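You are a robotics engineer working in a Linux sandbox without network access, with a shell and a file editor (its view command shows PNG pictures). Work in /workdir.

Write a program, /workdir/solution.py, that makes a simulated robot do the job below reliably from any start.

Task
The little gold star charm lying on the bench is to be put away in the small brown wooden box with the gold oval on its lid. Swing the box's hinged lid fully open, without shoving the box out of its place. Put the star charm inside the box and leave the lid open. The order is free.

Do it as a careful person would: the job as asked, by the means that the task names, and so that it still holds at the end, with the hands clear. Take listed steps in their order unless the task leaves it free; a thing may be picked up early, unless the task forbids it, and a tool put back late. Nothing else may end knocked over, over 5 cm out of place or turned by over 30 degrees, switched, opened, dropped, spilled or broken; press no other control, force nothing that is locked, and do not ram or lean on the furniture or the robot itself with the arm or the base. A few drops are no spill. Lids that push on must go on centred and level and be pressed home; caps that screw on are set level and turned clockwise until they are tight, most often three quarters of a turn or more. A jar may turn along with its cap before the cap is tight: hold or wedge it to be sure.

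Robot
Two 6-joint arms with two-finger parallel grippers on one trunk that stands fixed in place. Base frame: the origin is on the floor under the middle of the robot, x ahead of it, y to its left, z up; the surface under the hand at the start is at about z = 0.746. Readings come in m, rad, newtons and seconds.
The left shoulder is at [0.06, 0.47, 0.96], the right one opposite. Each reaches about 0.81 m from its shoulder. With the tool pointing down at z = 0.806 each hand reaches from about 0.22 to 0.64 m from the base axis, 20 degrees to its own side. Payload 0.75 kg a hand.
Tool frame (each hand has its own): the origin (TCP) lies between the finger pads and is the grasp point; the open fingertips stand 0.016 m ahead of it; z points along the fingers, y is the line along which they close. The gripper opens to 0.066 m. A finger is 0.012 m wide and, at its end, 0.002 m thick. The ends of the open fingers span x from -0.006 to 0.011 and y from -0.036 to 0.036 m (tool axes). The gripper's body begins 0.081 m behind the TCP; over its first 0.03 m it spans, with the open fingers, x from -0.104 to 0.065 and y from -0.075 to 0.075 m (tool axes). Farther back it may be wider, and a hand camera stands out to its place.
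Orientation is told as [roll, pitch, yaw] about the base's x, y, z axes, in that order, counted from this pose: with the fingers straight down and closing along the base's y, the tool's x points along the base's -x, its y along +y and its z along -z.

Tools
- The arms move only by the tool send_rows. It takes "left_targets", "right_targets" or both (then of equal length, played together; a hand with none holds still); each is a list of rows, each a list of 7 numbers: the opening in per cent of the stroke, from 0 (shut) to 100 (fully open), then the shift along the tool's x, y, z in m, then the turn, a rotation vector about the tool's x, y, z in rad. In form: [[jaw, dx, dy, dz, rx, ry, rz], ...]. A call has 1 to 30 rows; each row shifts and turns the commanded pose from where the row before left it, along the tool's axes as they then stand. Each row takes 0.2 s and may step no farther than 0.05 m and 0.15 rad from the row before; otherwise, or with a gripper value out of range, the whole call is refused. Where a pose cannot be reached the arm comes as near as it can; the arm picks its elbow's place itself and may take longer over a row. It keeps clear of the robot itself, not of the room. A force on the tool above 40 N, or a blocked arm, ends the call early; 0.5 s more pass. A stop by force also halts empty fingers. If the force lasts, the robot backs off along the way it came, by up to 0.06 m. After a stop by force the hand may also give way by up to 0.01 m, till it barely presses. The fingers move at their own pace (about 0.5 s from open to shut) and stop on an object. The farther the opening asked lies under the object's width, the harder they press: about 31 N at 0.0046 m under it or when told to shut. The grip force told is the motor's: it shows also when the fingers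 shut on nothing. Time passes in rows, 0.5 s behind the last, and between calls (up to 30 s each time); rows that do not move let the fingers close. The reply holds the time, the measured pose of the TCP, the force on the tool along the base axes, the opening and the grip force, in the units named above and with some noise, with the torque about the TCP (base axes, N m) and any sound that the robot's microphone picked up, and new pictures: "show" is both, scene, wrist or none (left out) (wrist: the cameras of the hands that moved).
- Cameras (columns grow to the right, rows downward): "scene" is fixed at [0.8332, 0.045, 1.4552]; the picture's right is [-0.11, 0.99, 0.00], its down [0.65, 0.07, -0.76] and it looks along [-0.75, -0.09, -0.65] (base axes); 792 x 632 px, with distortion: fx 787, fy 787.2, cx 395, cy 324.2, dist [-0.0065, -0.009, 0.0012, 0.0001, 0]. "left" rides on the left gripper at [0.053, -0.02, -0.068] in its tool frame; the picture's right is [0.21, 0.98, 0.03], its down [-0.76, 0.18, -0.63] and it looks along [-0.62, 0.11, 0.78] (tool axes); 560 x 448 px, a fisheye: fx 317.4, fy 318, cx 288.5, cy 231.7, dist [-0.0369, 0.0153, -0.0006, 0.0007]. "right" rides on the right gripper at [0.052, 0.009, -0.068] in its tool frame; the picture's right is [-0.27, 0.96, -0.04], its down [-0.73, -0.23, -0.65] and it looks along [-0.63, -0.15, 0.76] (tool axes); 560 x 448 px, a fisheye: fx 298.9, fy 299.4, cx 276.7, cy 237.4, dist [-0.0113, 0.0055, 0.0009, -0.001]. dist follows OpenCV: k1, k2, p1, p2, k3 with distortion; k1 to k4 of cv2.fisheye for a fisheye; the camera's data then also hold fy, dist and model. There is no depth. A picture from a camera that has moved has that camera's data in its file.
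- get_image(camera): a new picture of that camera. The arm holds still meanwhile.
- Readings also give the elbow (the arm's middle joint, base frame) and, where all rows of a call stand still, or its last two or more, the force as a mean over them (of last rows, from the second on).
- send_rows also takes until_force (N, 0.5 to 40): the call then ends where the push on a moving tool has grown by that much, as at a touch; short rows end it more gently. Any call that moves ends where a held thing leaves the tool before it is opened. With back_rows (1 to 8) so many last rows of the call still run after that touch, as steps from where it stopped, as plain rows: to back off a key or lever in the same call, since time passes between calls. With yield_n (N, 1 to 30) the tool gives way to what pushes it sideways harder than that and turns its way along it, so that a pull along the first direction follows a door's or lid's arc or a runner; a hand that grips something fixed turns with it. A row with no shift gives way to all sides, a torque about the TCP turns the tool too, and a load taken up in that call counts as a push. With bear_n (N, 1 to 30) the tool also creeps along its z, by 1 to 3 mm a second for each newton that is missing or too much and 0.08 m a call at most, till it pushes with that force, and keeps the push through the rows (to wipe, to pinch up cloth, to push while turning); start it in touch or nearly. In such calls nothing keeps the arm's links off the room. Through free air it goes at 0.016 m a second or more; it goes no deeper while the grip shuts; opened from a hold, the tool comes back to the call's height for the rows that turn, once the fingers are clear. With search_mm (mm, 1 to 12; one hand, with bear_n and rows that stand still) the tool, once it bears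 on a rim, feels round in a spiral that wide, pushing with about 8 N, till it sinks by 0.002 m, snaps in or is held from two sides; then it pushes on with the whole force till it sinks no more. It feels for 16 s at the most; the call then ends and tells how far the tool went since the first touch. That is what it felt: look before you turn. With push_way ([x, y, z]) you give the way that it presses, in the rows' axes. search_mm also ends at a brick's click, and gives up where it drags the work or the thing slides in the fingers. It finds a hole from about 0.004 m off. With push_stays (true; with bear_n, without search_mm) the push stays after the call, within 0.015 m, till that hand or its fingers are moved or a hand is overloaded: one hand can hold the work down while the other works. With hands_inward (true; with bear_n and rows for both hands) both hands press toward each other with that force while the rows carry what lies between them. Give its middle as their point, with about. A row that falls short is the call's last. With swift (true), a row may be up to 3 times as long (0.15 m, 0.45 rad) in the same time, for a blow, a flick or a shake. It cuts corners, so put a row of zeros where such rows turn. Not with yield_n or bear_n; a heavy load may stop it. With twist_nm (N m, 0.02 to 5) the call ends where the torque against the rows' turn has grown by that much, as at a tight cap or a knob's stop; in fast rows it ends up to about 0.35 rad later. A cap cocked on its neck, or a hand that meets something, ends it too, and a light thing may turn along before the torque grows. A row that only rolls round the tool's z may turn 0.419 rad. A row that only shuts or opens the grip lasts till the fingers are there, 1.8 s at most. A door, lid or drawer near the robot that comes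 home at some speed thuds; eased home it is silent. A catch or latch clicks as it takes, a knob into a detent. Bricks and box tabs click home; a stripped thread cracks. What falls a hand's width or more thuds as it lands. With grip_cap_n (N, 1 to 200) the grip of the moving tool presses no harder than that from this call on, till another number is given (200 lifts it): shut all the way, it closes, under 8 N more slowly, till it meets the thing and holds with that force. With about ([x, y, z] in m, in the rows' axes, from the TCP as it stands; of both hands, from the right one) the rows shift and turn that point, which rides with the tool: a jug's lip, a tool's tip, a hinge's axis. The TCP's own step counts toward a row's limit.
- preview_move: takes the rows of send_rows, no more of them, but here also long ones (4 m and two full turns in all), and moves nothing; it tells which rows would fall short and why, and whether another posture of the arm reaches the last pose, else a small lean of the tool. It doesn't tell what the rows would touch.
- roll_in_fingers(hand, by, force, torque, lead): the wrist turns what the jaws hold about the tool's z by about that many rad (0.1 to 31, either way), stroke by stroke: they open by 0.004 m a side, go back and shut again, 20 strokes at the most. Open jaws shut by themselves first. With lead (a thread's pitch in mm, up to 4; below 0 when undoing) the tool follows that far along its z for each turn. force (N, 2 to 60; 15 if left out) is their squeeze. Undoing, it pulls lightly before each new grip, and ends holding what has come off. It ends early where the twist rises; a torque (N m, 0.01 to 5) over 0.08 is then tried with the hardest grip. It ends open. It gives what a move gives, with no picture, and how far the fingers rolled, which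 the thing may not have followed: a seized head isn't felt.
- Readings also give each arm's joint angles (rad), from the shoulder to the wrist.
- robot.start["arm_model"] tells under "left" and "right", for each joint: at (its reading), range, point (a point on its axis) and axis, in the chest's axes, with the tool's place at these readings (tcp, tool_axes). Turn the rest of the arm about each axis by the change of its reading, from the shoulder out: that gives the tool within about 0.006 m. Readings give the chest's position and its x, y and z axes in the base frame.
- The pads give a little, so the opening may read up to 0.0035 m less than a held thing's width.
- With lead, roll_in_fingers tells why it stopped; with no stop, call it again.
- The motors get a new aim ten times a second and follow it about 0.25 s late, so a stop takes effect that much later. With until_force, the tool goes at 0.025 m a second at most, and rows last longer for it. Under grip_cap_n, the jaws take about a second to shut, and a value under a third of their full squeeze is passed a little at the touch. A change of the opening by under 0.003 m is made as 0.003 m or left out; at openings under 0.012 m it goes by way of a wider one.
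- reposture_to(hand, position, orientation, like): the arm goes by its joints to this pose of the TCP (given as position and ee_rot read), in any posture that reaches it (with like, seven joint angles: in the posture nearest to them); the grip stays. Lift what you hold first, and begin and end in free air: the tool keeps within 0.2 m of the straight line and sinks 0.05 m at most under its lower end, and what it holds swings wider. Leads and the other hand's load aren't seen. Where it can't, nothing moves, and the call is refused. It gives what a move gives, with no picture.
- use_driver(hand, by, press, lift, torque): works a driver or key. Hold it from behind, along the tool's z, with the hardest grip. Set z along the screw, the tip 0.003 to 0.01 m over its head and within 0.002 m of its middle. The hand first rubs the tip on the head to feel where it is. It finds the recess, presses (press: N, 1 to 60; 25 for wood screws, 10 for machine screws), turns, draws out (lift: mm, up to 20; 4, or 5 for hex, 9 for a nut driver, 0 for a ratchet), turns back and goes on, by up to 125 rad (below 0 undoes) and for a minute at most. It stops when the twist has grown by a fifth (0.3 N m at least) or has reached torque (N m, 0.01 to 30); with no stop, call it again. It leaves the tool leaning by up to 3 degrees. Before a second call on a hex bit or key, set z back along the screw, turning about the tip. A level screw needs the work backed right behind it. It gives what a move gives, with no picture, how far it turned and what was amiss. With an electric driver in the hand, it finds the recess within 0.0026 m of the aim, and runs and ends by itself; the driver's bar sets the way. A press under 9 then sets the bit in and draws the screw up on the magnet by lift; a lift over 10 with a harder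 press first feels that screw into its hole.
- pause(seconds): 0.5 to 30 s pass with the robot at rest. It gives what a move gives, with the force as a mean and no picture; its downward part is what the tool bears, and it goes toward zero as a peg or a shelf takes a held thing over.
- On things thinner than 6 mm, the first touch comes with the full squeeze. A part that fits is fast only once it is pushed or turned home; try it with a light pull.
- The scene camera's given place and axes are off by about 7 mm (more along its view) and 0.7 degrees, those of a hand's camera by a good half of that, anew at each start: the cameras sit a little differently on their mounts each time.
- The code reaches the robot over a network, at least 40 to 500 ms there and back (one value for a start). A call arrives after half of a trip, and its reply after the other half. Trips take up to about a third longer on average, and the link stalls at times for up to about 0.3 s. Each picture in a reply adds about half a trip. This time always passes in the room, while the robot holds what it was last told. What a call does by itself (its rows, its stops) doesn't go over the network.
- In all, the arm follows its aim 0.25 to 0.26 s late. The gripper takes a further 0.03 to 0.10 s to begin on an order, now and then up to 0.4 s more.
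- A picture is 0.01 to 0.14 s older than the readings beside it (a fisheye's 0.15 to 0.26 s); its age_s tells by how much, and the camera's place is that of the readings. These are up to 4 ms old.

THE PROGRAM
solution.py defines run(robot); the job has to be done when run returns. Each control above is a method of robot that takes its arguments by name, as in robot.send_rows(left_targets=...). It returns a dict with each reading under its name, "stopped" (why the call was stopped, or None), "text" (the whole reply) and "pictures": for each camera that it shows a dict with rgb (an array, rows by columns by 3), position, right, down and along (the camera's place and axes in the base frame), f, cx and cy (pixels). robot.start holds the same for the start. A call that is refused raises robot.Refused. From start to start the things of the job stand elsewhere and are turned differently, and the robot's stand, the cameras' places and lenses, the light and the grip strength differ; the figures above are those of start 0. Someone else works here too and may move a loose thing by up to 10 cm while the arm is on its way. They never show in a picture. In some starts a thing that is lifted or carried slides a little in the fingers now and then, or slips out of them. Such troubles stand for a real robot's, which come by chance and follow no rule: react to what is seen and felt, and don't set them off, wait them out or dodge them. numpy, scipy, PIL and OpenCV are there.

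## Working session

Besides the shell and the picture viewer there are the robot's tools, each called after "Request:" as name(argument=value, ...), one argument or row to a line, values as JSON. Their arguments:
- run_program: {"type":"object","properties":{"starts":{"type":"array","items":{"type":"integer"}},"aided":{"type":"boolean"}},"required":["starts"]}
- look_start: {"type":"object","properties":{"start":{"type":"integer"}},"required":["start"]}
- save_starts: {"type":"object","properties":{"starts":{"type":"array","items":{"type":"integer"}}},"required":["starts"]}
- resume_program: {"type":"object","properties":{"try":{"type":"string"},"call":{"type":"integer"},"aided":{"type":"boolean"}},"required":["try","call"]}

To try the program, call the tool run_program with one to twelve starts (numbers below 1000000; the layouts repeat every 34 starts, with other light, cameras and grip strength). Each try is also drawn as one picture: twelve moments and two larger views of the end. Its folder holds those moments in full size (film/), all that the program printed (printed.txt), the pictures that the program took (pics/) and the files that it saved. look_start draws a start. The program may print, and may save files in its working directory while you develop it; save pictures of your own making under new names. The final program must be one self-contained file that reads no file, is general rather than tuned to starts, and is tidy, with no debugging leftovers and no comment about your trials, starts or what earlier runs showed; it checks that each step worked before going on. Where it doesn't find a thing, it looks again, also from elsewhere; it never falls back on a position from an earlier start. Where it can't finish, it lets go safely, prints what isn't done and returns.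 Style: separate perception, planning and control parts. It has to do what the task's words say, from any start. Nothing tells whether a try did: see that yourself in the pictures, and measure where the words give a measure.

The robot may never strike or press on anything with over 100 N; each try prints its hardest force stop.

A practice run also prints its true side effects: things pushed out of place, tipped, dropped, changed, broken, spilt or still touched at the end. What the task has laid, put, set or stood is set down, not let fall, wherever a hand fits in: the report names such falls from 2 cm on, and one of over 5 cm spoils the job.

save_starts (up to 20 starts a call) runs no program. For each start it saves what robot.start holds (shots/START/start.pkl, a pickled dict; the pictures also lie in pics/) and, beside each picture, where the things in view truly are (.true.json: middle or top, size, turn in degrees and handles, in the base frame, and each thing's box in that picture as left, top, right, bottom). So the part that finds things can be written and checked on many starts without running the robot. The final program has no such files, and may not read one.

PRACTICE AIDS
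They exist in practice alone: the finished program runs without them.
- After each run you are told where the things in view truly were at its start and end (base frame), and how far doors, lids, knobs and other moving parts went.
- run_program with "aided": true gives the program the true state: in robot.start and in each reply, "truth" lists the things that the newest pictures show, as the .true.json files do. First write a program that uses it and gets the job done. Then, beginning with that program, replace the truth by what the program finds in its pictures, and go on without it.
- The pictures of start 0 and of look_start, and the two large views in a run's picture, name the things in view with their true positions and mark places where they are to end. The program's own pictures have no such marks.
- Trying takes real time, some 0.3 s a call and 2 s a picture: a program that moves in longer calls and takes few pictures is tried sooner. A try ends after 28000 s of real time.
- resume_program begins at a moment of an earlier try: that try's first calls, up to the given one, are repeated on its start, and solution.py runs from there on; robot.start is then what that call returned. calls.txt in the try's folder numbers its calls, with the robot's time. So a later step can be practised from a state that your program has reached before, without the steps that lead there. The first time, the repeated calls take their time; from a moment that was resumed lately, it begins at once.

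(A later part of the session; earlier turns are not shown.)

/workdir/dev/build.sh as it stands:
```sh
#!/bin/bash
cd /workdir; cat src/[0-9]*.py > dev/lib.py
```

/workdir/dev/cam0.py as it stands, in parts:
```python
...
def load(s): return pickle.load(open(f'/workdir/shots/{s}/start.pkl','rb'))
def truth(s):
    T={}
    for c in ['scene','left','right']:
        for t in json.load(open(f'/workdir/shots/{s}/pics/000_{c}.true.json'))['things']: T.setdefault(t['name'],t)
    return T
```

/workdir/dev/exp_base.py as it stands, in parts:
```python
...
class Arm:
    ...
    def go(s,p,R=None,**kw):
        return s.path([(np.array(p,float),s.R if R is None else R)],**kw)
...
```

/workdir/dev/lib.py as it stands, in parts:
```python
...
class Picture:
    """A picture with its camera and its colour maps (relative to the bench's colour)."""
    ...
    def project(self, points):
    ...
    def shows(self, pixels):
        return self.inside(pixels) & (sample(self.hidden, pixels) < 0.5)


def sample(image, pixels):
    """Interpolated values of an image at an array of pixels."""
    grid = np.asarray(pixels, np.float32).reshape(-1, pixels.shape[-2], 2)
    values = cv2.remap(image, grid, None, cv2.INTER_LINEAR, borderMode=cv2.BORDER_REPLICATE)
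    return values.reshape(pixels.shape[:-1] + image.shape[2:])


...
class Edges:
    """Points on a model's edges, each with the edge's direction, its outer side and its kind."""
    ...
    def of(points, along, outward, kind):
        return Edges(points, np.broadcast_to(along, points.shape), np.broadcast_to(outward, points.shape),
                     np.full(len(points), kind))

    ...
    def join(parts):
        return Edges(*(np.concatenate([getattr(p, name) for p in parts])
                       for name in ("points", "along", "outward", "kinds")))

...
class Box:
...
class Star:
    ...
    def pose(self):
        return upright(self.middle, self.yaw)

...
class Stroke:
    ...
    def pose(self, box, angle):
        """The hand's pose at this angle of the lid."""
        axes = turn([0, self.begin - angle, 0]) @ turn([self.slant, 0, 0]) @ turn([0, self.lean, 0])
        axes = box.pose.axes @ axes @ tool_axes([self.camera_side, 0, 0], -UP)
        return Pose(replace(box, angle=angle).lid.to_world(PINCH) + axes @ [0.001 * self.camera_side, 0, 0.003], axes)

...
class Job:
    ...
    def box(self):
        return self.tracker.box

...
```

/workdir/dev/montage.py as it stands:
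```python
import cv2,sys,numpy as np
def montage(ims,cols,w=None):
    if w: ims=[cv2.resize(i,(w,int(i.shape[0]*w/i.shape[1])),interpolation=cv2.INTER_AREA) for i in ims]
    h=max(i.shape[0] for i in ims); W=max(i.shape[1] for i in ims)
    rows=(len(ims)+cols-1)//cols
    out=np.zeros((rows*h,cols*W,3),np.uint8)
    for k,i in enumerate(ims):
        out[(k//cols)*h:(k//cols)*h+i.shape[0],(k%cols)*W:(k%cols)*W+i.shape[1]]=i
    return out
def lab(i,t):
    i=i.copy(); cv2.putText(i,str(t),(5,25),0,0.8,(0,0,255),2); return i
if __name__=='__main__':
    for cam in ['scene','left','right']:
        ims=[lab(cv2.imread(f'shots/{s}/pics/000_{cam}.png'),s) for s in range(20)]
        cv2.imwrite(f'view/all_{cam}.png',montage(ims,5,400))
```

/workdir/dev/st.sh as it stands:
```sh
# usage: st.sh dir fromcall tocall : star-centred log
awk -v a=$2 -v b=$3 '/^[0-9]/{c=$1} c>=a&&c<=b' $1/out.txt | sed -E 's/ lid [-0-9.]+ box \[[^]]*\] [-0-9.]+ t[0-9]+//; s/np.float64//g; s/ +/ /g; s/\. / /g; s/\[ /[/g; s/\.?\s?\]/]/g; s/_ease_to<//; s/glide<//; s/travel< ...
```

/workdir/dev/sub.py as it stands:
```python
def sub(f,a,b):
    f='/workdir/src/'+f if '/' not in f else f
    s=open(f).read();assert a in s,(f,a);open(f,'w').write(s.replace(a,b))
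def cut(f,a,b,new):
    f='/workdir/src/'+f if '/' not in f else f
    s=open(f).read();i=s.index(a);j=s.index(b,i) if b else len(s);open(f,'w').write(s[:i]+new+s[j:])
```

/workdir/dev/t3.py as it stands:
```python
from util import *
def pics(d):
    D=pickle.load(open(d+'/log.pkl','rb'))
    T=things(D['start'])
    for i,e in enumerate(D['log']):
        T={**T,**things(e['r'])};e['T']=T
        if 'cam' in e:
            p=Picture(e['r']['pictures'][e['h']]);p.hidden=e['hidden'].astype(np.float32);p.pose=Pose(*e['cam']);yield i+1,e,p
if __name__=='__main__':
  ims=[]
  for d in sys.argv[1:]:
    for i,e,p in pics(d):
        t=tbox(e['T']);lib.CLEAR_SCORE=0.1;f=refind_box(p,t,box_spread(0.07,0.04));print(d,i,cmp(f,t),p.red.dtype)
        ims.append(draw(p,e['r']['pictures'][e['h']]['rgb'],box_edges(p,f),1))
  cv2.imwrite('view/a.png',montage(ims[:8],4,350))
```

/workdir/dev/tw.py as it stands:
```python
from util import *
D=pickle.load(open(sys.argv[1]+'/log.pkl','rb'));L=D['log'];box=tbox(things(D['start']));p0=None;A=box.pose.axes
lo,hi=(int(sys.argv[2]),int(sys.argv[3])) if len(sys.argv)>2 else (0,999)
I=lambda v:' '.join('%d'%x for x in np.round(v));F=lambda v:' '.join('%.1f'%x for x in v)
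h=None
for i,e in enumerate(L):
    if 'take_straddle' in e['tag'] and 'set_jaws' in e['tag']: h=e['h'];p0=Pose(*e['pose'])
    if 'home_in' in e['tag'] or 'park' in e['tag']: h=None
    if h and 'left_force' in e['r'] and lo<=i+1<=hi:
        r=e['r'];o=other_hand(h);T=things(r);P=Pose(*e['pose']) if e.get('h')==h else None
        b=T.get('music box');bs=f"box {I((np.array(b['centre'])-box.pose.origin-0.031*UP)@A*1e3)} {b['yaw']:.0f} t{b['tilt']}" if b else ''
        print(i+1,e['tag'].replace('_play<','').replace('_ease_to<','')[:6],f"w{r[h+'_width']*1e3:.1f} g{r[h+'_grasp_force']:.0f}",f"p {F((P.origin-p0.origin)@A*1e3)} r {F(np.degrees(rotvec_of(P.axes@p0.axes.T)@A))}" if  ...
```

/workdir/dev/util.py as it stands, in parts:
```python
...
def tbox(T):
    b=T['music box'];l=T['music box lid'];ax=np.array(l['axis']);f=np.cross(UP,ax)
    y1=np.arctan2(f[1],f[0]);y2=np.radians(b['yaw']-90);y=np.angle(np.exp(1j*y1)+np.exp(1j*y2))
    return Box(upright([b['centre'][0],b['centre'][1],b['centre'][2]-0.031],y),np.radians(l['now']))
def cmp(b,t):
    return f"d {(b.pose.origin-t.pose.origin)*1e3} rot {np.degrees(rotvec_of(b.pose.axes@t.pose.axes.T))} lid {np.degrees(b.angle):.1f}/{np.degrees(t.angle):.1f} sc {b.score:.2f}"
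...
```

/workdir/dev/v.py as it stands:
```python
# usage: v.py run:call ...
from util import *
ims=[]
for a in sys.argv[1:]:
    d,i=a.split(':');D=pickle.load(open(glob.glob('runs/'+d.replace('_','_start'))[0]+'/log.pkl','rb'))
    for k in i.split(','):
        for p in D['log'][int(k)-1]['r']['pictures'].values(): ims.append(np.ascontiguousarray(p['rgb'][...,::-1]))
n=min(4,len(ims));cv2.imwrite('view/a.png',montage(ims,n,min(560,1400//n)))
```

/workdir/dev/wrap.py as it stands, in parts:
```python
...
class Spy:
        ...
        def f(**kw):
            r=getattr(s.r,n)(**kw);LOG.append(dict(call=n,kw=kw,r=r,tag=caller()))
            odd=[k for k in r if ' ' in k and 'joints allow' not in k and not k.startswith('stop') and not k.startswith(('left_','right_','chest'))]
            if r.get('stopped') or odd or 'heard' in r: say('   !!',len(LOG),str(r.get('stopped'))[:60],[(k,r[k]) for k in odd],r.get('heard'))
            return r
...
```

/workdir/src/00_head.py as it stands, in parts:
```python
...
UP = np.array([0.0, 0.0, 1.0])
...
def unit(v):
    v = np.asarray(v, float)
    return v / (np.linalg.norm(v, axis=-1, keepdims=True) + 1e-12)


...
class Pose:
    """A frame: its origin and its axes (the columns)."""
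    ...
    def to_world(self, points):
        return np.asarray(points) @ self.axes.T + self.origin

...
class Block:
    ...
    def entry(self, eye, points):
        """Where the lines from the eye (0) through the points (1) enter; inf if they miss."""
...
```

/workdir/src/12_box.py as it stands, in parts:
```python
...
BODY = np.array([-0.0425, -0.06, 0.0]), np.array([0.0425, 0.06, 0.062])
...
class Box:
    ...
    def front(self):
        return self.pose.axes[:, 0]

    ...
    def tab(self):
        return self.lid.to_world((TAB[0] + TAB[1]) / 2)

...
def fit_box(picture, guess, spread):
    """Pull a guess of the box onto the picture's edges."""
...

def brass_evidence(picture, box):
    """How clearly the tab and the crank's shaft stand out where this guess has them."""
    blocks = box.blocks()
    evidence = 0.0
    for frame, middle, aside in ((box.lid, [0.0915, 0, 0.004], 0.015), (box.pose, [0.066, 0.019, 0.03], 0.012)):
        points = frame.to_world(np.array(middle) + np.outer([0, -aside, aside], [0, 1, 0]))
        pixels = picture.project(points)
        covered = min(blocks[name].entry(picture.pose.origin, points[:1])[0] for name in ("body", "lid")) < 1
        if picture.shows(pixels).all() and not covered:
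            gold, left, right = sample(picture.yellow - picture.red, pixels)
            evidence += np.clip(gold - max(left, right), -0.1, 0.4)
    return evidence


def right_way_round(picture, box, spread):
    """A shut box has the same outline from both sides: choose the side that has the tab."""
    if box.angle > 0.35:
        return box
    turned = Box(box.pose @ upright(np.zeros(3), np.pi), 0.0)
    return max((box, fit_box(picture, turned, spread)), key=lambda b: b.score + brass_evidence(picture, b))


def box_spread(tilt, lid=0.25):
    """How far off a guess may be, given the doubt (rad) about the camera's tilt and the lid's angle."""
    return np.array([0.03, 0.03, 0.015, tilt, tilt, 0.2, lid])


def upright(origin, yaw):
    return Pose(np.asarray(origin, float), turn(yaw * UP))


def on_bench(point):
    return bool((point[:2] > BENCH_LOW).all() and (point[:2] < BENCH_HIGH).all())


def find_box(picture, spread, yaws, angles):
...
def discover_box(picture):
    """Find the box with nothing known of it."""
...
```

```bash
cd /workdir && python dev/v.py 036_10:25,27,30,90,108,110,113 036_2:10; bash dev/st.sh runs/036_start3 36 49 | cut -c1-100 | head -0; python dev/tw.py runs/036_start3 33 50;  python - <<'E'
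import pickle
D=pickle.load(open('/workdir/runs/036_start3/log.pkl','rb'));o=None
for i,e in enumerate(D['log'][28:80]):
    T={x['name']:x for x in e['r'].get('truth') or []}
    v=[T[n]['now'] for n in ('music box crank',) if n in T]
    if v and (o is None or abs(v[0]-o[0])>.1): print(i+29,e['tag'],v);o=v
E
```

```text
33 set_ja w65.6 g8 p 0.0 0.0 0.0 r 0.0 0.0 0.0 F 4 7 3 T 0.1 H 2 0 6 lid 0.0 box 0 0 0 179 t0 
35 glide< w65.6 g9 - F 5 5 3 T 0.0 H -1 -1 4 lid 0.0 box 0 0 0 179 t0 
36 glide< w65.6 g8 - F 4 7 4 T 0.1 H 5 -2 7 lid 0.0 box 0 0 0 179 t0 
37 bear_d w65.6 g8 - F 5 7 4 T -0.0 H 11 -5 14 lid -0.0 box 0 0 0 179 t0 
38 bear_d w65.2 g7 - F 3 6 6 T 0.1 H 10 -5 22 lid -0.0 box -1 0 1 179 t1 
39 set_ja w64.5 g31 p -0.9 -0.5 0.5 r -0.1 -0.0 0.2 F 5 8 4 T -0.2 H 9 -4 22 lid -0.0 box -1 0 1 179 t2 
41 urge<t w64.7 g31 p -1.9 -0.1 2.6 r 0.7 0.0 0.0 F 5 7 -1 T -1.7 H 9 -6 24 lid 0.2 box -2 0 2 179 t3 
42 urge<t w65.3 g33 p 0.8 3.4 3.4 r 3.2 -0.4 1.6 F 2 0 3 T -1.0 H 9 -4 24 lid 2.5 box 0 2 2 -179 t2 
44 set_ja w66.0 g0 p 0.9 3.8 3.2 r 3.4 -0.3 1.5 F 2 -2 4 T -0.5 H 9 -4 24 lid 2.5 box 0 2 2 -179 t2 
45 set_ja w66.0 g0 p 0.9 3.8 3.2 r 3.4 -0.3 1.5 F 2 -3 5 T -0.4 H 9 -4 24 lid 2.5 box 0 2 2 -179 t2 
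46 glide< w66.0 g0 p 18.7 6.0 8.3 r -0.2 -0.2 6.7 F -9 -10 -6 T 0.3 H 10 -4 23 lid 2.5 box 0 2 2 -179 t2 
47 relax< w66.0 g0 - F -9 -10 -7 T 0.3 H -12 5 -2 lid 2.6 box 0 2 0 -179 t0 
48 glide< w66.0 g0 - F -9 -10 -7 T 0.3 H -1 1 -8 lid 2.6 box 0 2 0 -179 t0 
50 glide< w66.0 g0 p 18.5 5.4 68.7 r -0.3 -0.1 6.6 F -1 0 -9 T -0.2 H -1 0 -8 lid 2.6 box 0 2 0 -179 t0 
29 glide<unlatch<open_lid [0.5]
42 _ease_to<urge<twist_lid_up [0.7]
46 glide<unlatch<open_lid [0.8]
47 _ease_to<relax<unlatch [25.7]
62 set_jaws<swing_lid<open_lid [26.0]
64 set_jaws<swing_lid<open_lid [26.8]
78 set_jaws<swing_lid<open_lid [29.9]
```

View /workdir/view/a.png

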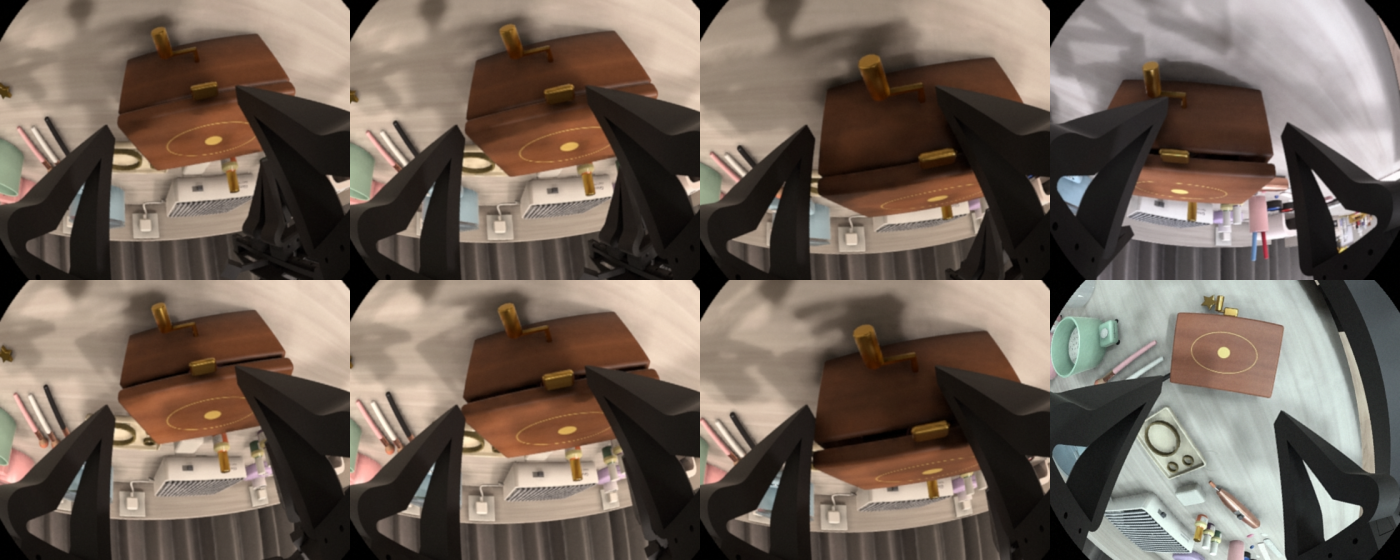

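```bash
cd /workdir && python dev/tw.py runs/034_start1 | grep -e urge -e set_ja; python dev/tw.py runs/034_start19| grep -e urge -e set_ja; python dev/tw.py runs/036_start6| grep -e urge -e set_ja; python dev/tw.py runs/036_start17| grep -e urge -e set_ja; cat > dev/s6.py <<'E'
from util import *
from t3 import pics
def slit_edges(box):
    rim=np.array([[0.0425,0,0.064],[0.028,0.06,0.0635],[0.028,-0.06,0.0635]])
    parts=[]
    for m,n,half,c in zip(rim,np.array([[1,0,0],[0,1,0],[0,-1,0.]]),(0.054,0.011,0.011),(28,10,10)):
        al=np.cross(UP,n);parts.append(Edges.of(box.pose.to_world(m+np.linspace(-half,half,c)[:,None]*al),box.pose.axes@al,box.pose.axes@n,'slit'))
    return Edges.join(parts)
R=[]
for d in sorted(glob.glob('runs/03[1-6]_*')):
    n=0
    for i,e,p in pics(d):
        if 'box' not in e or 'music box lid' not in e['T']: continue
        a=e['T']['music box lid']['now']
        if a>9 or n>25: continue
        n+=1
        b=Box(Pose(*e['box'][:2]),e['box'][2]);E=slit_edges(b);f=(unit(p.pose.origin-E.points)*E.outward).sum(1)
        px=p.project(E.points[:,None]+np.linspace(-0.008,0.008,33)[None,:,None]*UP)
        ok=p.shows(px).all(1)
        L=sample(np.ascontiguousarray(p.rgb[...,0]),px)+0.02
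        v=(L/np.minimum(np.maximum.accumulate(L,1),np.maximum.accumulate(L[:,::-1],1)[:,::-1])).min(1)
        for nm,sl in (('F',slice(0,28)),('S',slice(28,38)),('S',slice(38,48))):
            k=ok[sl]&(f[sl]>0.2)
            if k.sum()>=6: R.append((nm,a>2,round(float(np.median(f[sl][k])),1),round(float(np.median(v[sl][k])),2)))
for key in sorted({r[:3] for r in R}):
    v=[r[3] for r in R if r[:3]==key];print(key,len(v),np.percentile(v,[0,50,100]))
E
python dev/s6.py
```

```text
29 set_ja w65.3 g7 p 0.0 0.0 0.0 r 0.0 0.0 0.0 F 11 -17 0 T 0.2 H 1 1 6 lid 0.0 box -1 1 1 99 t0 
34 set_ja w64.9 g21 p 0.4 -0.0 0.0 r 0.0 -0.2 0.1 F 12 -19 -1 T 0.0 H 4 8 21 lid 0.0 box -1 1 1 99 t0 
36 urge<t w65.0 g22 p 0.6 -0.2 -0.0 r -0.5 -0.1 0.2 F 15 -23 1 T 1.4 H 4 8 22 lid 0.1 box -1 1 0 99 t0 
39 urge<t w65.8 g22 p 2.8 -2.5 0.1 r -2.3 -0.1 -0.1 F 15 -21 0 T 1.4 H 5 9 27 lid 0.1 box 1 0 0 98 t0 
41 urge<t w66.1 g22 p 3.1 -3.3 1.1 r -3.9 -0.5 0.0 F 15 -20 0 T 1.6 H 5 9 27 lid 0.8 box 1 0 0 98 t0 
43 urge<t w66.4 g22 p 4.0 -4.3 2.3 r -6.1 -0.6 -0.6 F 17 -21 -3 T 2.2 H 4 8 27 lid 2.4 box 1 -1 0 97 t0 
45 set_ja w66.5 g1 p 4.0 -4.4 2.2 r -6.2 -0.6 -0.6 F 12 -14 -5 T 1.8 H 4 8 27 lid 2.4 box 1 -1 0 97 t0 
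46 urge<t w66.2 g0 p 6.3 -8.7 8.7 r -7.1 -0.1 -8.6 F -11 16 1 T 0.3 H -2 5 29 lid 2.7 box 2 -2 3 95 t4 
47 set_ja w66.1 g0 p 6.9 -8.8 8.8 r -7.2 -0.1 -9.5 F -8 15 2 T 0.5 H -2 5 30 lid 2.8 box 2 -2 3 95 t4 
29 set_ja w65.0 g8 p 0.0 0.0 0.0 r 0.0 0.0 0.0 F 9 8 4 T -0.2 H 4 -2 6 lid 0.0 box 0 -1 0 -167 t0 
36 set_ja w64.7 g20 p -0.4 0.3 0.5 r 0.0 -0.0 -0.0 F 11 7 2 T -0.6 H 14 -13 26 lid 0.0 box 0 -1 0 -167 t0 
38 urge<t w64.7 g19 p -1.3 0.4 1.7 r 0.5 -0.3 -0.2 F 9 6 1 T -1.1 H 14 -14 27 lid 0.1 box 0 -1 0 -167 t1 
39 urge<t w65.0 g20 p -1.0 0.9 2.3 r 1.5 -0.2 -0.1 F 8 4 1 T -1.2 H 18 -17 28 lid 0.1 box -1 -1 1 -167 t2 
40 urge<t w65.7 g20 p -0.6 2.0 2.9 r 2.8 -0.1 0.0 F 8 5 1 T -1.3 H 18 -16 28 lid 0.1 box 0 -1 1 -167 t2 
42 urge<t w66.0 g20 p -0.5 2.5 3.0 r 4.2 -0.3 0.1 F 9 5 2 T -1.3 H 20 -18 28 lid 0.1 box 0 -1 1 -167 t2 
44 urge<t w66.3 g20 p -0.6 3.2 3.9 r 5.7 -0.2 0.1 F 6 5 0 T -1.5 H 19 -18 28 lid 1.0 box 0 -1 1 -167 t1 
46 urge<t w66.7 g20 p -0.4 3.8 4.6 r 7.2 -0.5 0.2 F 5 6 0 T -2.1 H 18 -17 29 lid 2.2 box 0 -1 1 -167 t1 
47 set_ja w66.7 g1 p -0.3 3.8 4.6 r 7.3 -0.5 0.2 F 7 6 0 T -2.0 H 18 -17 28 lid 2.3 box 0 -1 1 -167 t1 
48 urge<t w66.0 g0 p 3.3 2.2 3.7 r 8.2 0.3 11.7 F -6 -6 -7 T 0.1 H 17 -17 29 lid 2.4 box -4 -2 0 -169 t1 
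49 set_ja w66.0 g0 p 3.6 1.9 3.6 r 8.2 0.2 12.4 F -5 -8 -8 T 0.3 H 17 -18 30 lid 2.4 box -4 -2 0 -169 t1 
31 set_ja w65.1 g6 p 0.0 0.0 0.0 r 0.0 0.0 0.0 F 14 0 -2 T -0.1 H 2 -6 5 lid -0.0 box 0 0 0 45 t0 
36 set_ja w64.3 g30 p 0.2 0.3 0.3 r 0.1 -0.4 0.3 F 10 0 -4 T 0.5 H 8 -12 14 lid 0.0 box 0 0 0 46 t0 
38 urge<t w64.5 g32 p -0.7 0.4 0.1 r -0.4 -0.4 0.5 F 0 2 -3 T 1.2 H 7 -12 17 lid 0.2 box 0 0 0 46 t0 
39 urge<t w64.7 g32 p -0.7 0.3 0.6 r -1.4 -0.3 0.5 F 4 4 0 T 1.2 H 6 -11 16 lid 0.9 box 0 0 0 46 t0 
40 urge<t w64.9 g32 p -0.5 -0.1 1.4 r -2.6 -0.3 0.5 F -8 3 -1 T 0.6 H 6 -11 18 lid 2.3 box 0 0 0 46 t0 
42 set_ja w65.9 g0 p -0.7 -0.2 1.6 r -2.6 -0.2 0.5 F -9 0 -1 T 0.1 H 5 -10 17 lid 2.5 box 0 0 0 46 t0 
43 set_ja w65.9 g0 p -0.7 -0.2 1.6 r -2.6 -0.2 0.5 F -8 0 -1 T 0.1 H 6 -10 17 lid 2.5 box 0 0 0 46 t0 
36 set_ja w64.9 g7 p 0.0 0.0 0.0 r 0.0 0.0 0.0 F 3 -2 -1 T 0.0 H 1 0 4 lid -0.0 box 0 0 0 52 t0 
42 set_ja w64.6 g22 p -0.1 0.2 0.0 r -0.0 0.1 0.1 F 3 -3 -2 T 0.1 H -9 19 23 lid 0.0 box -1 1 0 52 t0 
44 urge<t w64.7 g23 p -0.2 0.1 0.1 r -0.3 0.1 0.1 F 4 1 -3 T 0.9 H -8 18 24 lid 0.2 box -1 1 0 52 t0 
45 urge<t w65.0 g23 p -0.1 -0.3 0.8 r -1.5 0.4 0.1 F 23 -1 0 T 0.8 H -8 19 23 lid 0.9 box -1 1 0 52 t0 
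46 urge<t w65.3 g23 p -0.1 -0.8 1.2 r -2.6 0.3 0.2 F 23 -2 0 T 0.5 H -9 18 24 lid 2.1 box 0 0 0 52 t0 
48 urge<t w65.4 g23 p -0.2 -0.9 1.5 r -3.2 0.4 0.0 F 22 -4 1 T 0.8 H -8 20 24 lid 2.6 box 0 0 0 52 t0 
50 set_ja w66.0 g0 p 0.1 -1.2 1.6 r -3.5 0.3 0.6 F 15 0 -7 T 0.4 H -7 19 24 lid 2.7 box 0 0 0 52 t0 
51 set_ja w66.0 g1 p 0.1 -1.2 1.6 r -3.5 0.3 0.6 F 15 -1 -7 T 0.4 H -8 19 26 lid 2.7 box 0 0 0 52 t0 
('F', False, 0.6) 1 [0.84 0.84 0.84]
('F', False, 0.7) 3 [0.72 0.75 0.88]
('F', False, 0.9) 3 [0.4  0.55 0.56]
('F', True, 0.3) 2 [1. 1. 1.]
('F', True, 0.7) 5 [0.19 0.3  0.8 ]
('F', True, 0.8) 1 [0.27 0.27 0.27]
('F', True, 0.9) 2 [0.18 0.23 0.28]
('S', False, 0.2) 1 [0.88 0.88 0.88]
('S', False, 0.3) 9 [0.88 0.88 0.91]
('S', False, 0.4) 1 [0.87 0.87 0.87]
('S', True, 0.4) 1 [0.87 0.87 0.87]
('S', True, 0.5) 1 [0.58 0.58 0.58]
```

```bash
cd /workdir/dev && python - <<'E'
from sub import *
cut('12_box.py','def brass_evidence','def box_spread','''def brass_evidence(picture, box):
    """How clearly the tab and the crank's knob stand out where this guess has them; below zero if they are missing."""
    blocks = box.blocks()
    evidence = 0.0
    for frame, middle in ((box.lid, [0.0915, 0, 0.003]), (box.pose, [0.066, 0.019, 0.03])):
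        points = frame.to_world(np.array(middle) + np.outer([-0.016, 0.016, -0.003, 0, 0.003], [0, 1, 0]))
        pixels = picture.project(points)
        covered = min(blocks[name].entry(picture.pose.origin, points[3]) for name in ("body", "lid")) < 1
        if picture.shows(pixels).all() and not covered:
            gold = sample(picture.yellow - picture.red, pixels)
            evidence += np.clip(gold[2:].max() - gold[:2].min() - 0.13, -0.1, 0.2)
    return evidence


def right_way_round(picture, box, spread, trust=0.0):
    """A shut box has the same outline from both sides: choose the side that has the tab."""
    if box.angle > 0.35:
        return box
    turned = fit_box(picture, Box(box.pose @ upright(np.zeros(3), np.pi), 0.0), spread)
    return turned if turned.score + brass_evidence(picture, turned) > box.score + brass_evidence(picture, box) + trust else box


def slit_shows(picture, box):
    """Whether a dark slit runs between the lid and the box's front, so that the catch has let go."""
    seam = np.stack(np.meshgrid(BODY[1][0], np.linspace(-0.052, 0.052, 27), np.linspace(0.054, 0.074, 41)), -1)[:, 0]
    pixels = picture.project(box.pose.to_world(seam))
    shown = picture.shows(pixels).all(1)
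    if shown.sum() < 6:
        return None
    light = cv2.blur(sample(picture.rgb, pixels[shown])[..., 0], (5, 1)) + 0.02
    banks = np.minimum(np.maximum.accumulate(light, 1), np.maximum.accumulate(light[:, ::-1], 1)[:, ::-1])
    return np.median((light / banks).min(1))


''')
E
cd ..; bash dev/build.sh; cat > dev/s6.py <<'E'
from util import *
from t3 import pics
M=[];R=[]
for d in sorted(glob.glob('runs/02[57]_*')+glob.glob('runs/03[1-6]_*')):
    n=0
    for i,e,p in pics(d):
        if 'box' not in e or 'music box lid' not in e['T']: continue
        t=tbox(e['T']);a=np.degrees(t.angle)
        if a>19 or n>14: continue
        n+=1;b=Box(Pose(*e['box'][:2]),e['box'][2]);sp=box_spread(0.02,0.04)
        if b.front@t.front<0: b=Box(b.pose@upright(np.zeros(3),np.pi),0)
        b=fit_box(p,b,sp);u=fit_box(p,Box(b.pose@upright(np.zeros(3),np.pi),0.),sp)
        M.append((round(b.score+brass_evidence(p,b)-u.score-brass_evidence(p,u),2),d[5:],i,round(b.score,2),round(u.score,2),round(brass_evidence(p,b),2),round(brass_evidence(p,u),2)))
        f=unit(p.pose.origin-b.tab)@b.front;v=slit_shows(p,b)
        if f>0.4 and v: R.append((a>2,round(float(f),1),round(float(v),2),round(np.degrees(b.angle)-a,1)))
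print(len(M));[print(*m) for m in sorted(M)[:8]];print([tuple(map(float,r)) for r in sorted(R)])
bad=0
for s in list(range(20))+list(range(34,54))+list(range(340,360)):
    st=pickle.load(open(f'shots/{s}/start.pkl','rb'));t=tbox(truth(s));b=discover_box(Picture(st['pictures']['scene']))
    if b is None or b.front@t.front<0.9: print('scene',s,b and cmp(b,t))
E
python dev/s6.py
```

```text
212
-0.11 025_start3 20 0.78 0.82 -0.08 0.0
-0.07 035_start0 12 0.66 0.62 -0.12 0.0
-0.05 031_start14 36 0.72 0.77 0.0 0.0
-0.05 034_start19 24 0.74 0.79 0.0 0.0
-0.05 035_start0 14 0.65 0.63 -0.07 0.0
-0.02 031_start1 32 0.78 0.79 0.0 0.0
-0.02 036_start10 55 0.86 0.88 0.0 0.0
-0.01 027_start19 27 0.77 0.78 0.0 0.0
[(0.0, 0.5, 0.87, 0.4), (0.0, 0.6, 0.82, 0.5), (0.0, 0.7, 0.74, 1.1), (0.0, 0.7, 0.74, 1.1), (0.0, 0.7, 0.85, 0.9), (0.0, 0.9, 0.51, 1.3), (0.0, 0.9, 0.65, 2.5), (0.0, 0.9, 0.68, 1.9), (1.0, 0.7, 0.27, 1.6), (1.0, 0.7, 0.29, 1.7), (1.0, 0.7, 0.37, 1.4), (1.0, 0.7, 0.38, 1.4), (1.0, 0.7, 0.8, 1.1), (1.0, 0.7, 0.84, 1.0), (1.0, 0.7, 1.0, 48.4), (1.0, 0.7, 1.0, 48.5)]
```

```bash
cd /workdir; wc -l src/*.py; cat src/00_head.py src/10_picture.py src/11_fingers.py
```

```text
  106 src/00_head.py
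  165 src/10_picture.py
   60 src/11_fingers.py
  258 src/12_box.py
   96 src/13_star.py
   45 src/14_track.py
  126 src/20_kin.py
  244 src/21_plan.py
  116 src/22_starplan.py
  183 src/30_arm.py
  359 src/40_job.py
 1758 total
"""Open the wooden box's lid and put the gold star charm inside.

Perception fits models of the box, the star and the fingers to the pictures.
Planning picks the hand and the tool poses that reach and keep clear.
Control moves the soft arms there by eye and checks each step.
"""
import copy
import itertools
from collections import deque
from contextlib import suppress
from dataclasses import dataclass, replace

import cv2
import numpy as np
from scipy.optimize import least_squares
from scipy.spatial.transform import Rotation

UP = np.array([0.0, 0.0, 1.0])
HANDS = ("left", "right")


def other_hand(hand):
    return HANDS[1 - HANDS.index(hand)]


# ================================================================== geometry

def unit(v):
    v = np.asarray(v, float)
    return v / (np.linalg.norm(v, axis=-1, keepdims=True) + 1e-12)


def turn(rotvec):
    return Rotation.from_rotvec(rotvec).as_matrix()


def rotvec_of(matrix):
    return Rotation.from_matrix(matrix).as_rotvec()


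def heading(yaw):
    return np.array([np.cos(yaw), np.sin(yaw), 0.0])


def level(v):
    return np.asarray(v) * [1.0, 1.0, 0.0]


@dataclass(frozen=True)
class Pose:
    """A frame: its origin and its axes (the columns)."""
    origin: np.ndarray
    axes: np.ndarray

    def to_world(self, points):
        return np.asarray(points) @ self.axes.T + self.origin

    def to_local(self, points):
        return (np.asarray(points) - self.origin) @ self.axes

    def inverse(self):
        return Pose(-self.origin @ self.axes, self.axes.T)

    def shifted(self, shift):
        return Pose(self.origin + shift, self.axes)

    def nudged(self, step):
        """Shifted by step[:3] and turned about its own origin by step[3:6]."""
        return Pose(self.origin + step[:3], turn(step[3:6]) @ self.axes)

    def turned_about(self, point, rotvec):
        spin = turn(rotvec)
        return Pose(point + spin @ (self.origin - point), spin @ self.axes)

    def step_to(self, other):
        return np.r_[other.origin - self.origin, rotvec_of(other.axes @ self.axes.T)]

    def __matmul__(self, other):
        return Pose(self.to_world(other.origin), self.axes @ other.axes)


@dataclass(frozen=True)
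class Block:
    """A cuboid, given by its lowest and highest corner in a frame."""
    pose: Pose
    low: np.ndarray
    high: np.ndarray

    def corners(self):
        return self.pose.to_world(list(itertools.product(*zip(self.low, self.high))))

    def distance(self, points):
        """How far the points lie outside; below zero inside."""
        local = self.pose.to_local(points)
        beyond = np.maximum(self.low - local, local - self.high)
        return np.linalg.norm(np.maximum(beyond, 0), axis=-1) + np.minimum(beyond.max(-1), 0)

    def entry(self, eye, points):
        """Where the lines from the eye (0) through the points (1) enter; inf if they miss."""
        start = self.pose.to_local(eye)
        way = self.pose.to_local(points) - start + 1e-12
        a, b = (self.low - start) / way, (self.high - start) / way
        near, far = np.minimum(a, b).max(-1), np.maximum(a, b).min(-1)
        return np.where((near < far) & (far > 0), near, np.inf)


# ================================================================ perception

BENCH_Z = 0.75  # rough height of the bench; the hand cameras measure the true one
BENCH_LOW, BENCH_HIGH = np.array([0.17, -0.45]), np.array([0.60, 0.45])  # the part searched


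class Picture:
    """A picture with its camera and its colour maps (relative to the bench's colour)."""

    def __init__(self, data):
        axes = Rotation.from_matrix(np.column_stack([data["right"], data["down"], data["along"]]))
        self.pose = Pose(np.array(data["position"], float), axes.as_matrix())
        self.focal = np.array([data["f"], data.get("fy", data["f"])])
        self.centre = np.array([data["cx"], data["cy"]])
        self.fisheye = data.get("model") == "fisheye"
        self.dist = np.array(data.get("dist", np.zeros(5)), float)
        self.size = np.array(data["rgb"].shape[1::-1])
        self.hidden = np.zeros(data["rgb"].shape[:2], np.float32)

        raw = cv2.GaussianBlur(np.asarray(data["rgb"], np.float32), (0, 0), 0.8)
        bench = self._bench_colour(raw)
        self.gleam = (raw[..., :2].min(2) > 238).astype(np.float32)
        self.glare = cv2.erode((raw.min(2) > 249).astype(np.float32), np.ones((7, 7), np.uint8))
        self.rgb = raw / bench
        self.light = self.rgb.mean(2)
        log = np.log(self.rgb + 0.06)
        self.yellow, self.red = log[..., 1] - log[..., 2], log[..., 0] - log[..., 1]
        blue_lack = np.minimum(3 * np.log(bench[2] / (raw[..., 2] + 1)), 0.3)  # stands in where red is overexposed
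        self.red = np.where(raw[..., 0] > 251, np.maximum(self.red, blue_lack), self.red)
        patch = np.ones((5, 5), np.uint8)
        even = cv2.morphologyEx(self.light, cv2.MORPH_GRADIENT, patch) < 0.14
        self.bare = cv2.erode((even & (np.hypot(self.yellow, self.red) < 0.1) & (self.light > 0.45)).astype(np.float32), patch)

    def _bench_colour(self, raw):
        grid = np.stack(np.meshgrid(np.arange(0.24, 0.52, 0.008), np.arange(-0.4, 0.4, 0.008), BENCH_Z), -1)
        pixels = self.project(grid.reshape(-1, 3))
        pixels = pixels[self.inside(pixels)].astype(int)
        colours = raw[pixels[:, 1], pixels[:, 0]] if len(pixels) > 30 else raw[::8, ::8].reshape(-1, 3)
        darkest = colours.min(1)
        return np.median(colours[darkest >= 0.75 * np.percentile(darkest, 92)], axis=0) + 1e-3

    def seen_from(self, pose):
        """The same picture, with the camera taken to stand at this pose."""
        other = copy.copy(self)
        other.pose = pose
        return other

    def _distort(self, x, y):
        if self.fisheye:
            r2 = x * x + y * y
            gain = 1 + r2 * np.polyval(self.dist[3::-1], r2)
            return np.stack([x * gain, y * gain], -1)
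        k1, k2, p1, p2, k3 = self.dist
        r2 = np.minimum(x * x + y * y, 1.0)
        gain = 1 + r2 * (k1 + r2 * (k2 + r2 * k3))
        return np.stack([x * gain + 2 * p1 * x * y + p2 * (r2 + 2 * x * x),
                         y * gain + 2 * p2 * x * y + p1 * (r2 + 2 * y * y)], -1)

    def project(self, points):
        x, y, z = np.moveaxis(self.pose.to_local(points), -1, 0)
        if self.fisheye:
            r = np.hypot(x, y) + 1e-12
            scale = np.arctan2(r, z) / r
        else:
            scale = 1 / np.maximum(z, 1e-3)
        return self._distort(x * scale, y * scale) * self.focal + self.centre

    def ray(self, pixel):
        wanted = (np.asarray(pixel, float) - self.centre) / self.focal
        xy = wanted.copy()
        for _ in range(8):
            xy += wanted - self._distort(*xy)
        r = np.linalg.norm(xy) + 1e-12
        way = np.r_[xy * np.sin(r) / r, np.cos(r)] if self.fisheye else np.r_[xy, 1.0]
        return self.pose.axes @ unit(way)

    def on_level(self, pixel, z):
        """The point at height z that shows at this pixel."""
        ray = self.ray(pixel)
        return self.pose.origin + ray * (z - self.pose.origin[2]) / min(ray[2], -1e-3)

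    def pixels_per_metre(self, point):
        return self.focal[0] / np.linalg.norm(point - self.pose.origin)

    def inside(self, pixels):
        ok = ((pixels >= 3) & (pixels <= self.size - 4)).all(-1)
        if self.fisheye:
            ok &= np.linalg.norm(pixels - self.centre, axis=-1) < 0.52 * self.size[0]
        return ok

    def shows(self, pixels):
        return self.inside(pixels) & (sample(self.hidden, pixels) < 0.5)


def sample(image, pixels):
    """Interpolated values of an image at an array of pixels."""
    grid = np.asarray(pixels, np.float32).reshape(-1, pixels.shape[-2], 2)
    values = cv2.remap(image, grid, None, cv2.INTER_LINEAR, borderMode=cv2.BORDER_REPLICATE)
    return values.reshape(pixels.shape[:-1] + image.shape[2:])


def unproven(pictures, points):
    """The share of the points that no picture shows to lie in free air, with bare bench behind them."""
    pixels = [picture.project(points) for picture in pictures]
    return 1 - np.max([sample(p.bare, at) * p.shows(at) for p, at in zip(pictures, pixels)], axis=0).mean()


@dataclass
class Edges:
    """Points on a model's edges, each with the edge's direction, its outer side and its kind."""
    points: np.ndarray
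    along: np.ndarray
    outward: np.ndarray
    kinds: np.ndarray

    def __getitem__(self, keep):
        return Edges(self.points[keep], self.along[keep], self.outward[keep], self.kinds[keep])

    @staticmethod
    def of(points, along, outward, kind):
        return Edges(points, np.broadcast_to(along, points.shape), np.broadcast_to(outward, points.shape),
                     np.full(len(points), kind))

    @staticmethod
    def join(parts):
        return Edges(*(np.concatenate([getattr(p, name) for p in parts])
                       for name in ("points", "along", "outward", "kinds")))

    def in_picture(self, picture):
        """Their pixels and the outward normals there."""
        pixels = picture.project(self.points)
        along = unit(picture.project(self.points + 1e-4 * self.along) - pixels)
        normals = along[:, ::-1] * [1, -1]
        outward = picture.project(self.points + 1e-4 * self.outward) - pixels
        return pixels, normals * np.sign((normals * outward).sum(1, keepdims=True))


def seek_edges(picture, edges, strength_of, reach):
    """Search across each edge point for the picture's edge.

    Gives the pixels found, the normals, the distances and the strengths (1 and more is a clear edge).
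    """
    pixels, normals = edges.in_picture(picture)
    steps = np.linspace(-reach, reach, 41)

    def across(image, offset):
        return sample(image, pixels[:, None] + normals[:, None] * (steps + offset)[None, :, None])

    strength = strength_of(across, edges.kinds)
    best = (strength * np.exp(-0.5 * (steps / reach) ** 2)).argmax(1)
    peak = strength[np.arange(len(best)), best] * (np.abs(steps[best]) < reach)
    return pixels + normals * steps[best][:, None], normals, steps[best], peak


def robust_fit(misses_of, weights, state, spread, scale):
    """The state that makes the misses (pixels) small, held near zero by its expected spread."""
    for _ in range(4):
        misses = misses_of(state)
        slopes = np.column_stack([(misses_of(state + 1e-3 * step) - misses) / 1e-3 for step in np.diag(spread)])
        w = weights / (1 + (misses / scale) ** 2) ** 2 / scale ** 2 / 4
        state = state - spread * np.linalg.solve(slopes.T @ (slopes * w[:, None]) + np.eye(len(state)),
                                                 slopes.T @ (w * misses) + state / spread)
    return state


# ---- the fingers, in the tool frame; y counts from the pad outward

FINGERTIP = np.array([0.0022, 0.0, 0.016])
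FINGER_END = np.array([[0.0072, 0.0021, 0.016], [0.0072, 0.0001, 0.016],
                       [-0.0027, 0.0001, 0.016], [-0.0027, 0.0021, 0.016]])
FINGER_FLARE = np.array([[0.197, 0.437, -1], [0.197, 0.1, -1], [-0.356, 0.1, -1], [-0.356, 0.437, -1]])


def finger_section(width, side, back):
    """The four corners of a finger's cross-section so far behind its end."""
    return (FINGER_END + back * FINGER_FLARE + [0, width / 2, 0]) * [1, side, 1]


def finger_edges(width):
    parts = []
    for side in (-1, 1):
        end, rear = finger_section(width, side, 0), finger_section(width, side, 0.03)
        for a, b, count, outward in ((rear[0], end[0], 16, [1.0, 0, 0]), (end[1], end[2], 8, [0, -side, 0.0]),
                                     (end[2], rear[2], 16, [0, -side, 0.0])):
            parts.append(Edges.of(a + np.linspace(0.1, 0.9, count)[:, None] * (b - a), unit(b - a), outward, "finger"))
    return Edges.join(parts)


def fit_camera_mount(picture, width):
    """Where a hand camera truly sits, from how it sees the fingers; the picture is in the tool frame.

    Gives the camera's pose and the share of the fingers' outline that agrees with it.
    """
    edges, given = finger_edges(width), picture.pose

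    def contrast(shift):
        pixels, normals = edges.in_picture(picture.seen_from(given.shifted(shift)))
        outer, inner = (sample(picture.light, pixels + k * normals) for k in (4, -4))
        return np.mean((outer - inner) / (outer + inner + 0.1))

    def strength_of(across, _):
        return (across(picture.light, 1) - across(picture.light, -1)) / 0.08

    shift = max(itertools.product(np.arange(-0.012, 0.0121, 0.002), repeat=3), key=contrast)
    state, spread = np.r_[shift, 0, 0, 0], np.array([0.004] * 3 + [0.004] * 3)
    for reach in (8, 5, 3, 2):
        found, normals, _, strength = seek_edges(picture.seen_from(given.nudged(state)), edges, strength_of, reach)

        def misses_of(step):
            return ((picture.seen_from(given.nudged(step)).project(edges.points) - found) * normals).sum(1)

        weights = np.clip(strength, 0, 1)
        state = robust_fit(misses_of, weights, state, spread, 0.45 * reach)
    return given.nudged(state), float(np.mean(weights * (np.abs(misses_of(state)) < 1.0)))


def finger_mask(picture, width):
    """Where the fingers hide the view; the picture is in the tool frame."""
    mask = np.zeros(picture.hidden.shape, np.uint8)
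    for side, back in itertools.product((-1, 1), np.arange(0, 0.075, 0.005)):
        corners = np.vstack([finger_section(width, side, back), finger_section(width, side, back + 0.005)])
        cv2.fillConvexPoly(mask, cv2.convexHull(picture.project(corners).astype(np.int32)), 1)
    return cv2.dilate(mask, cv2.getStructuringElement(cv2.MORPH_ELLIPSE, (9, 9))).astype(np.float32)
```

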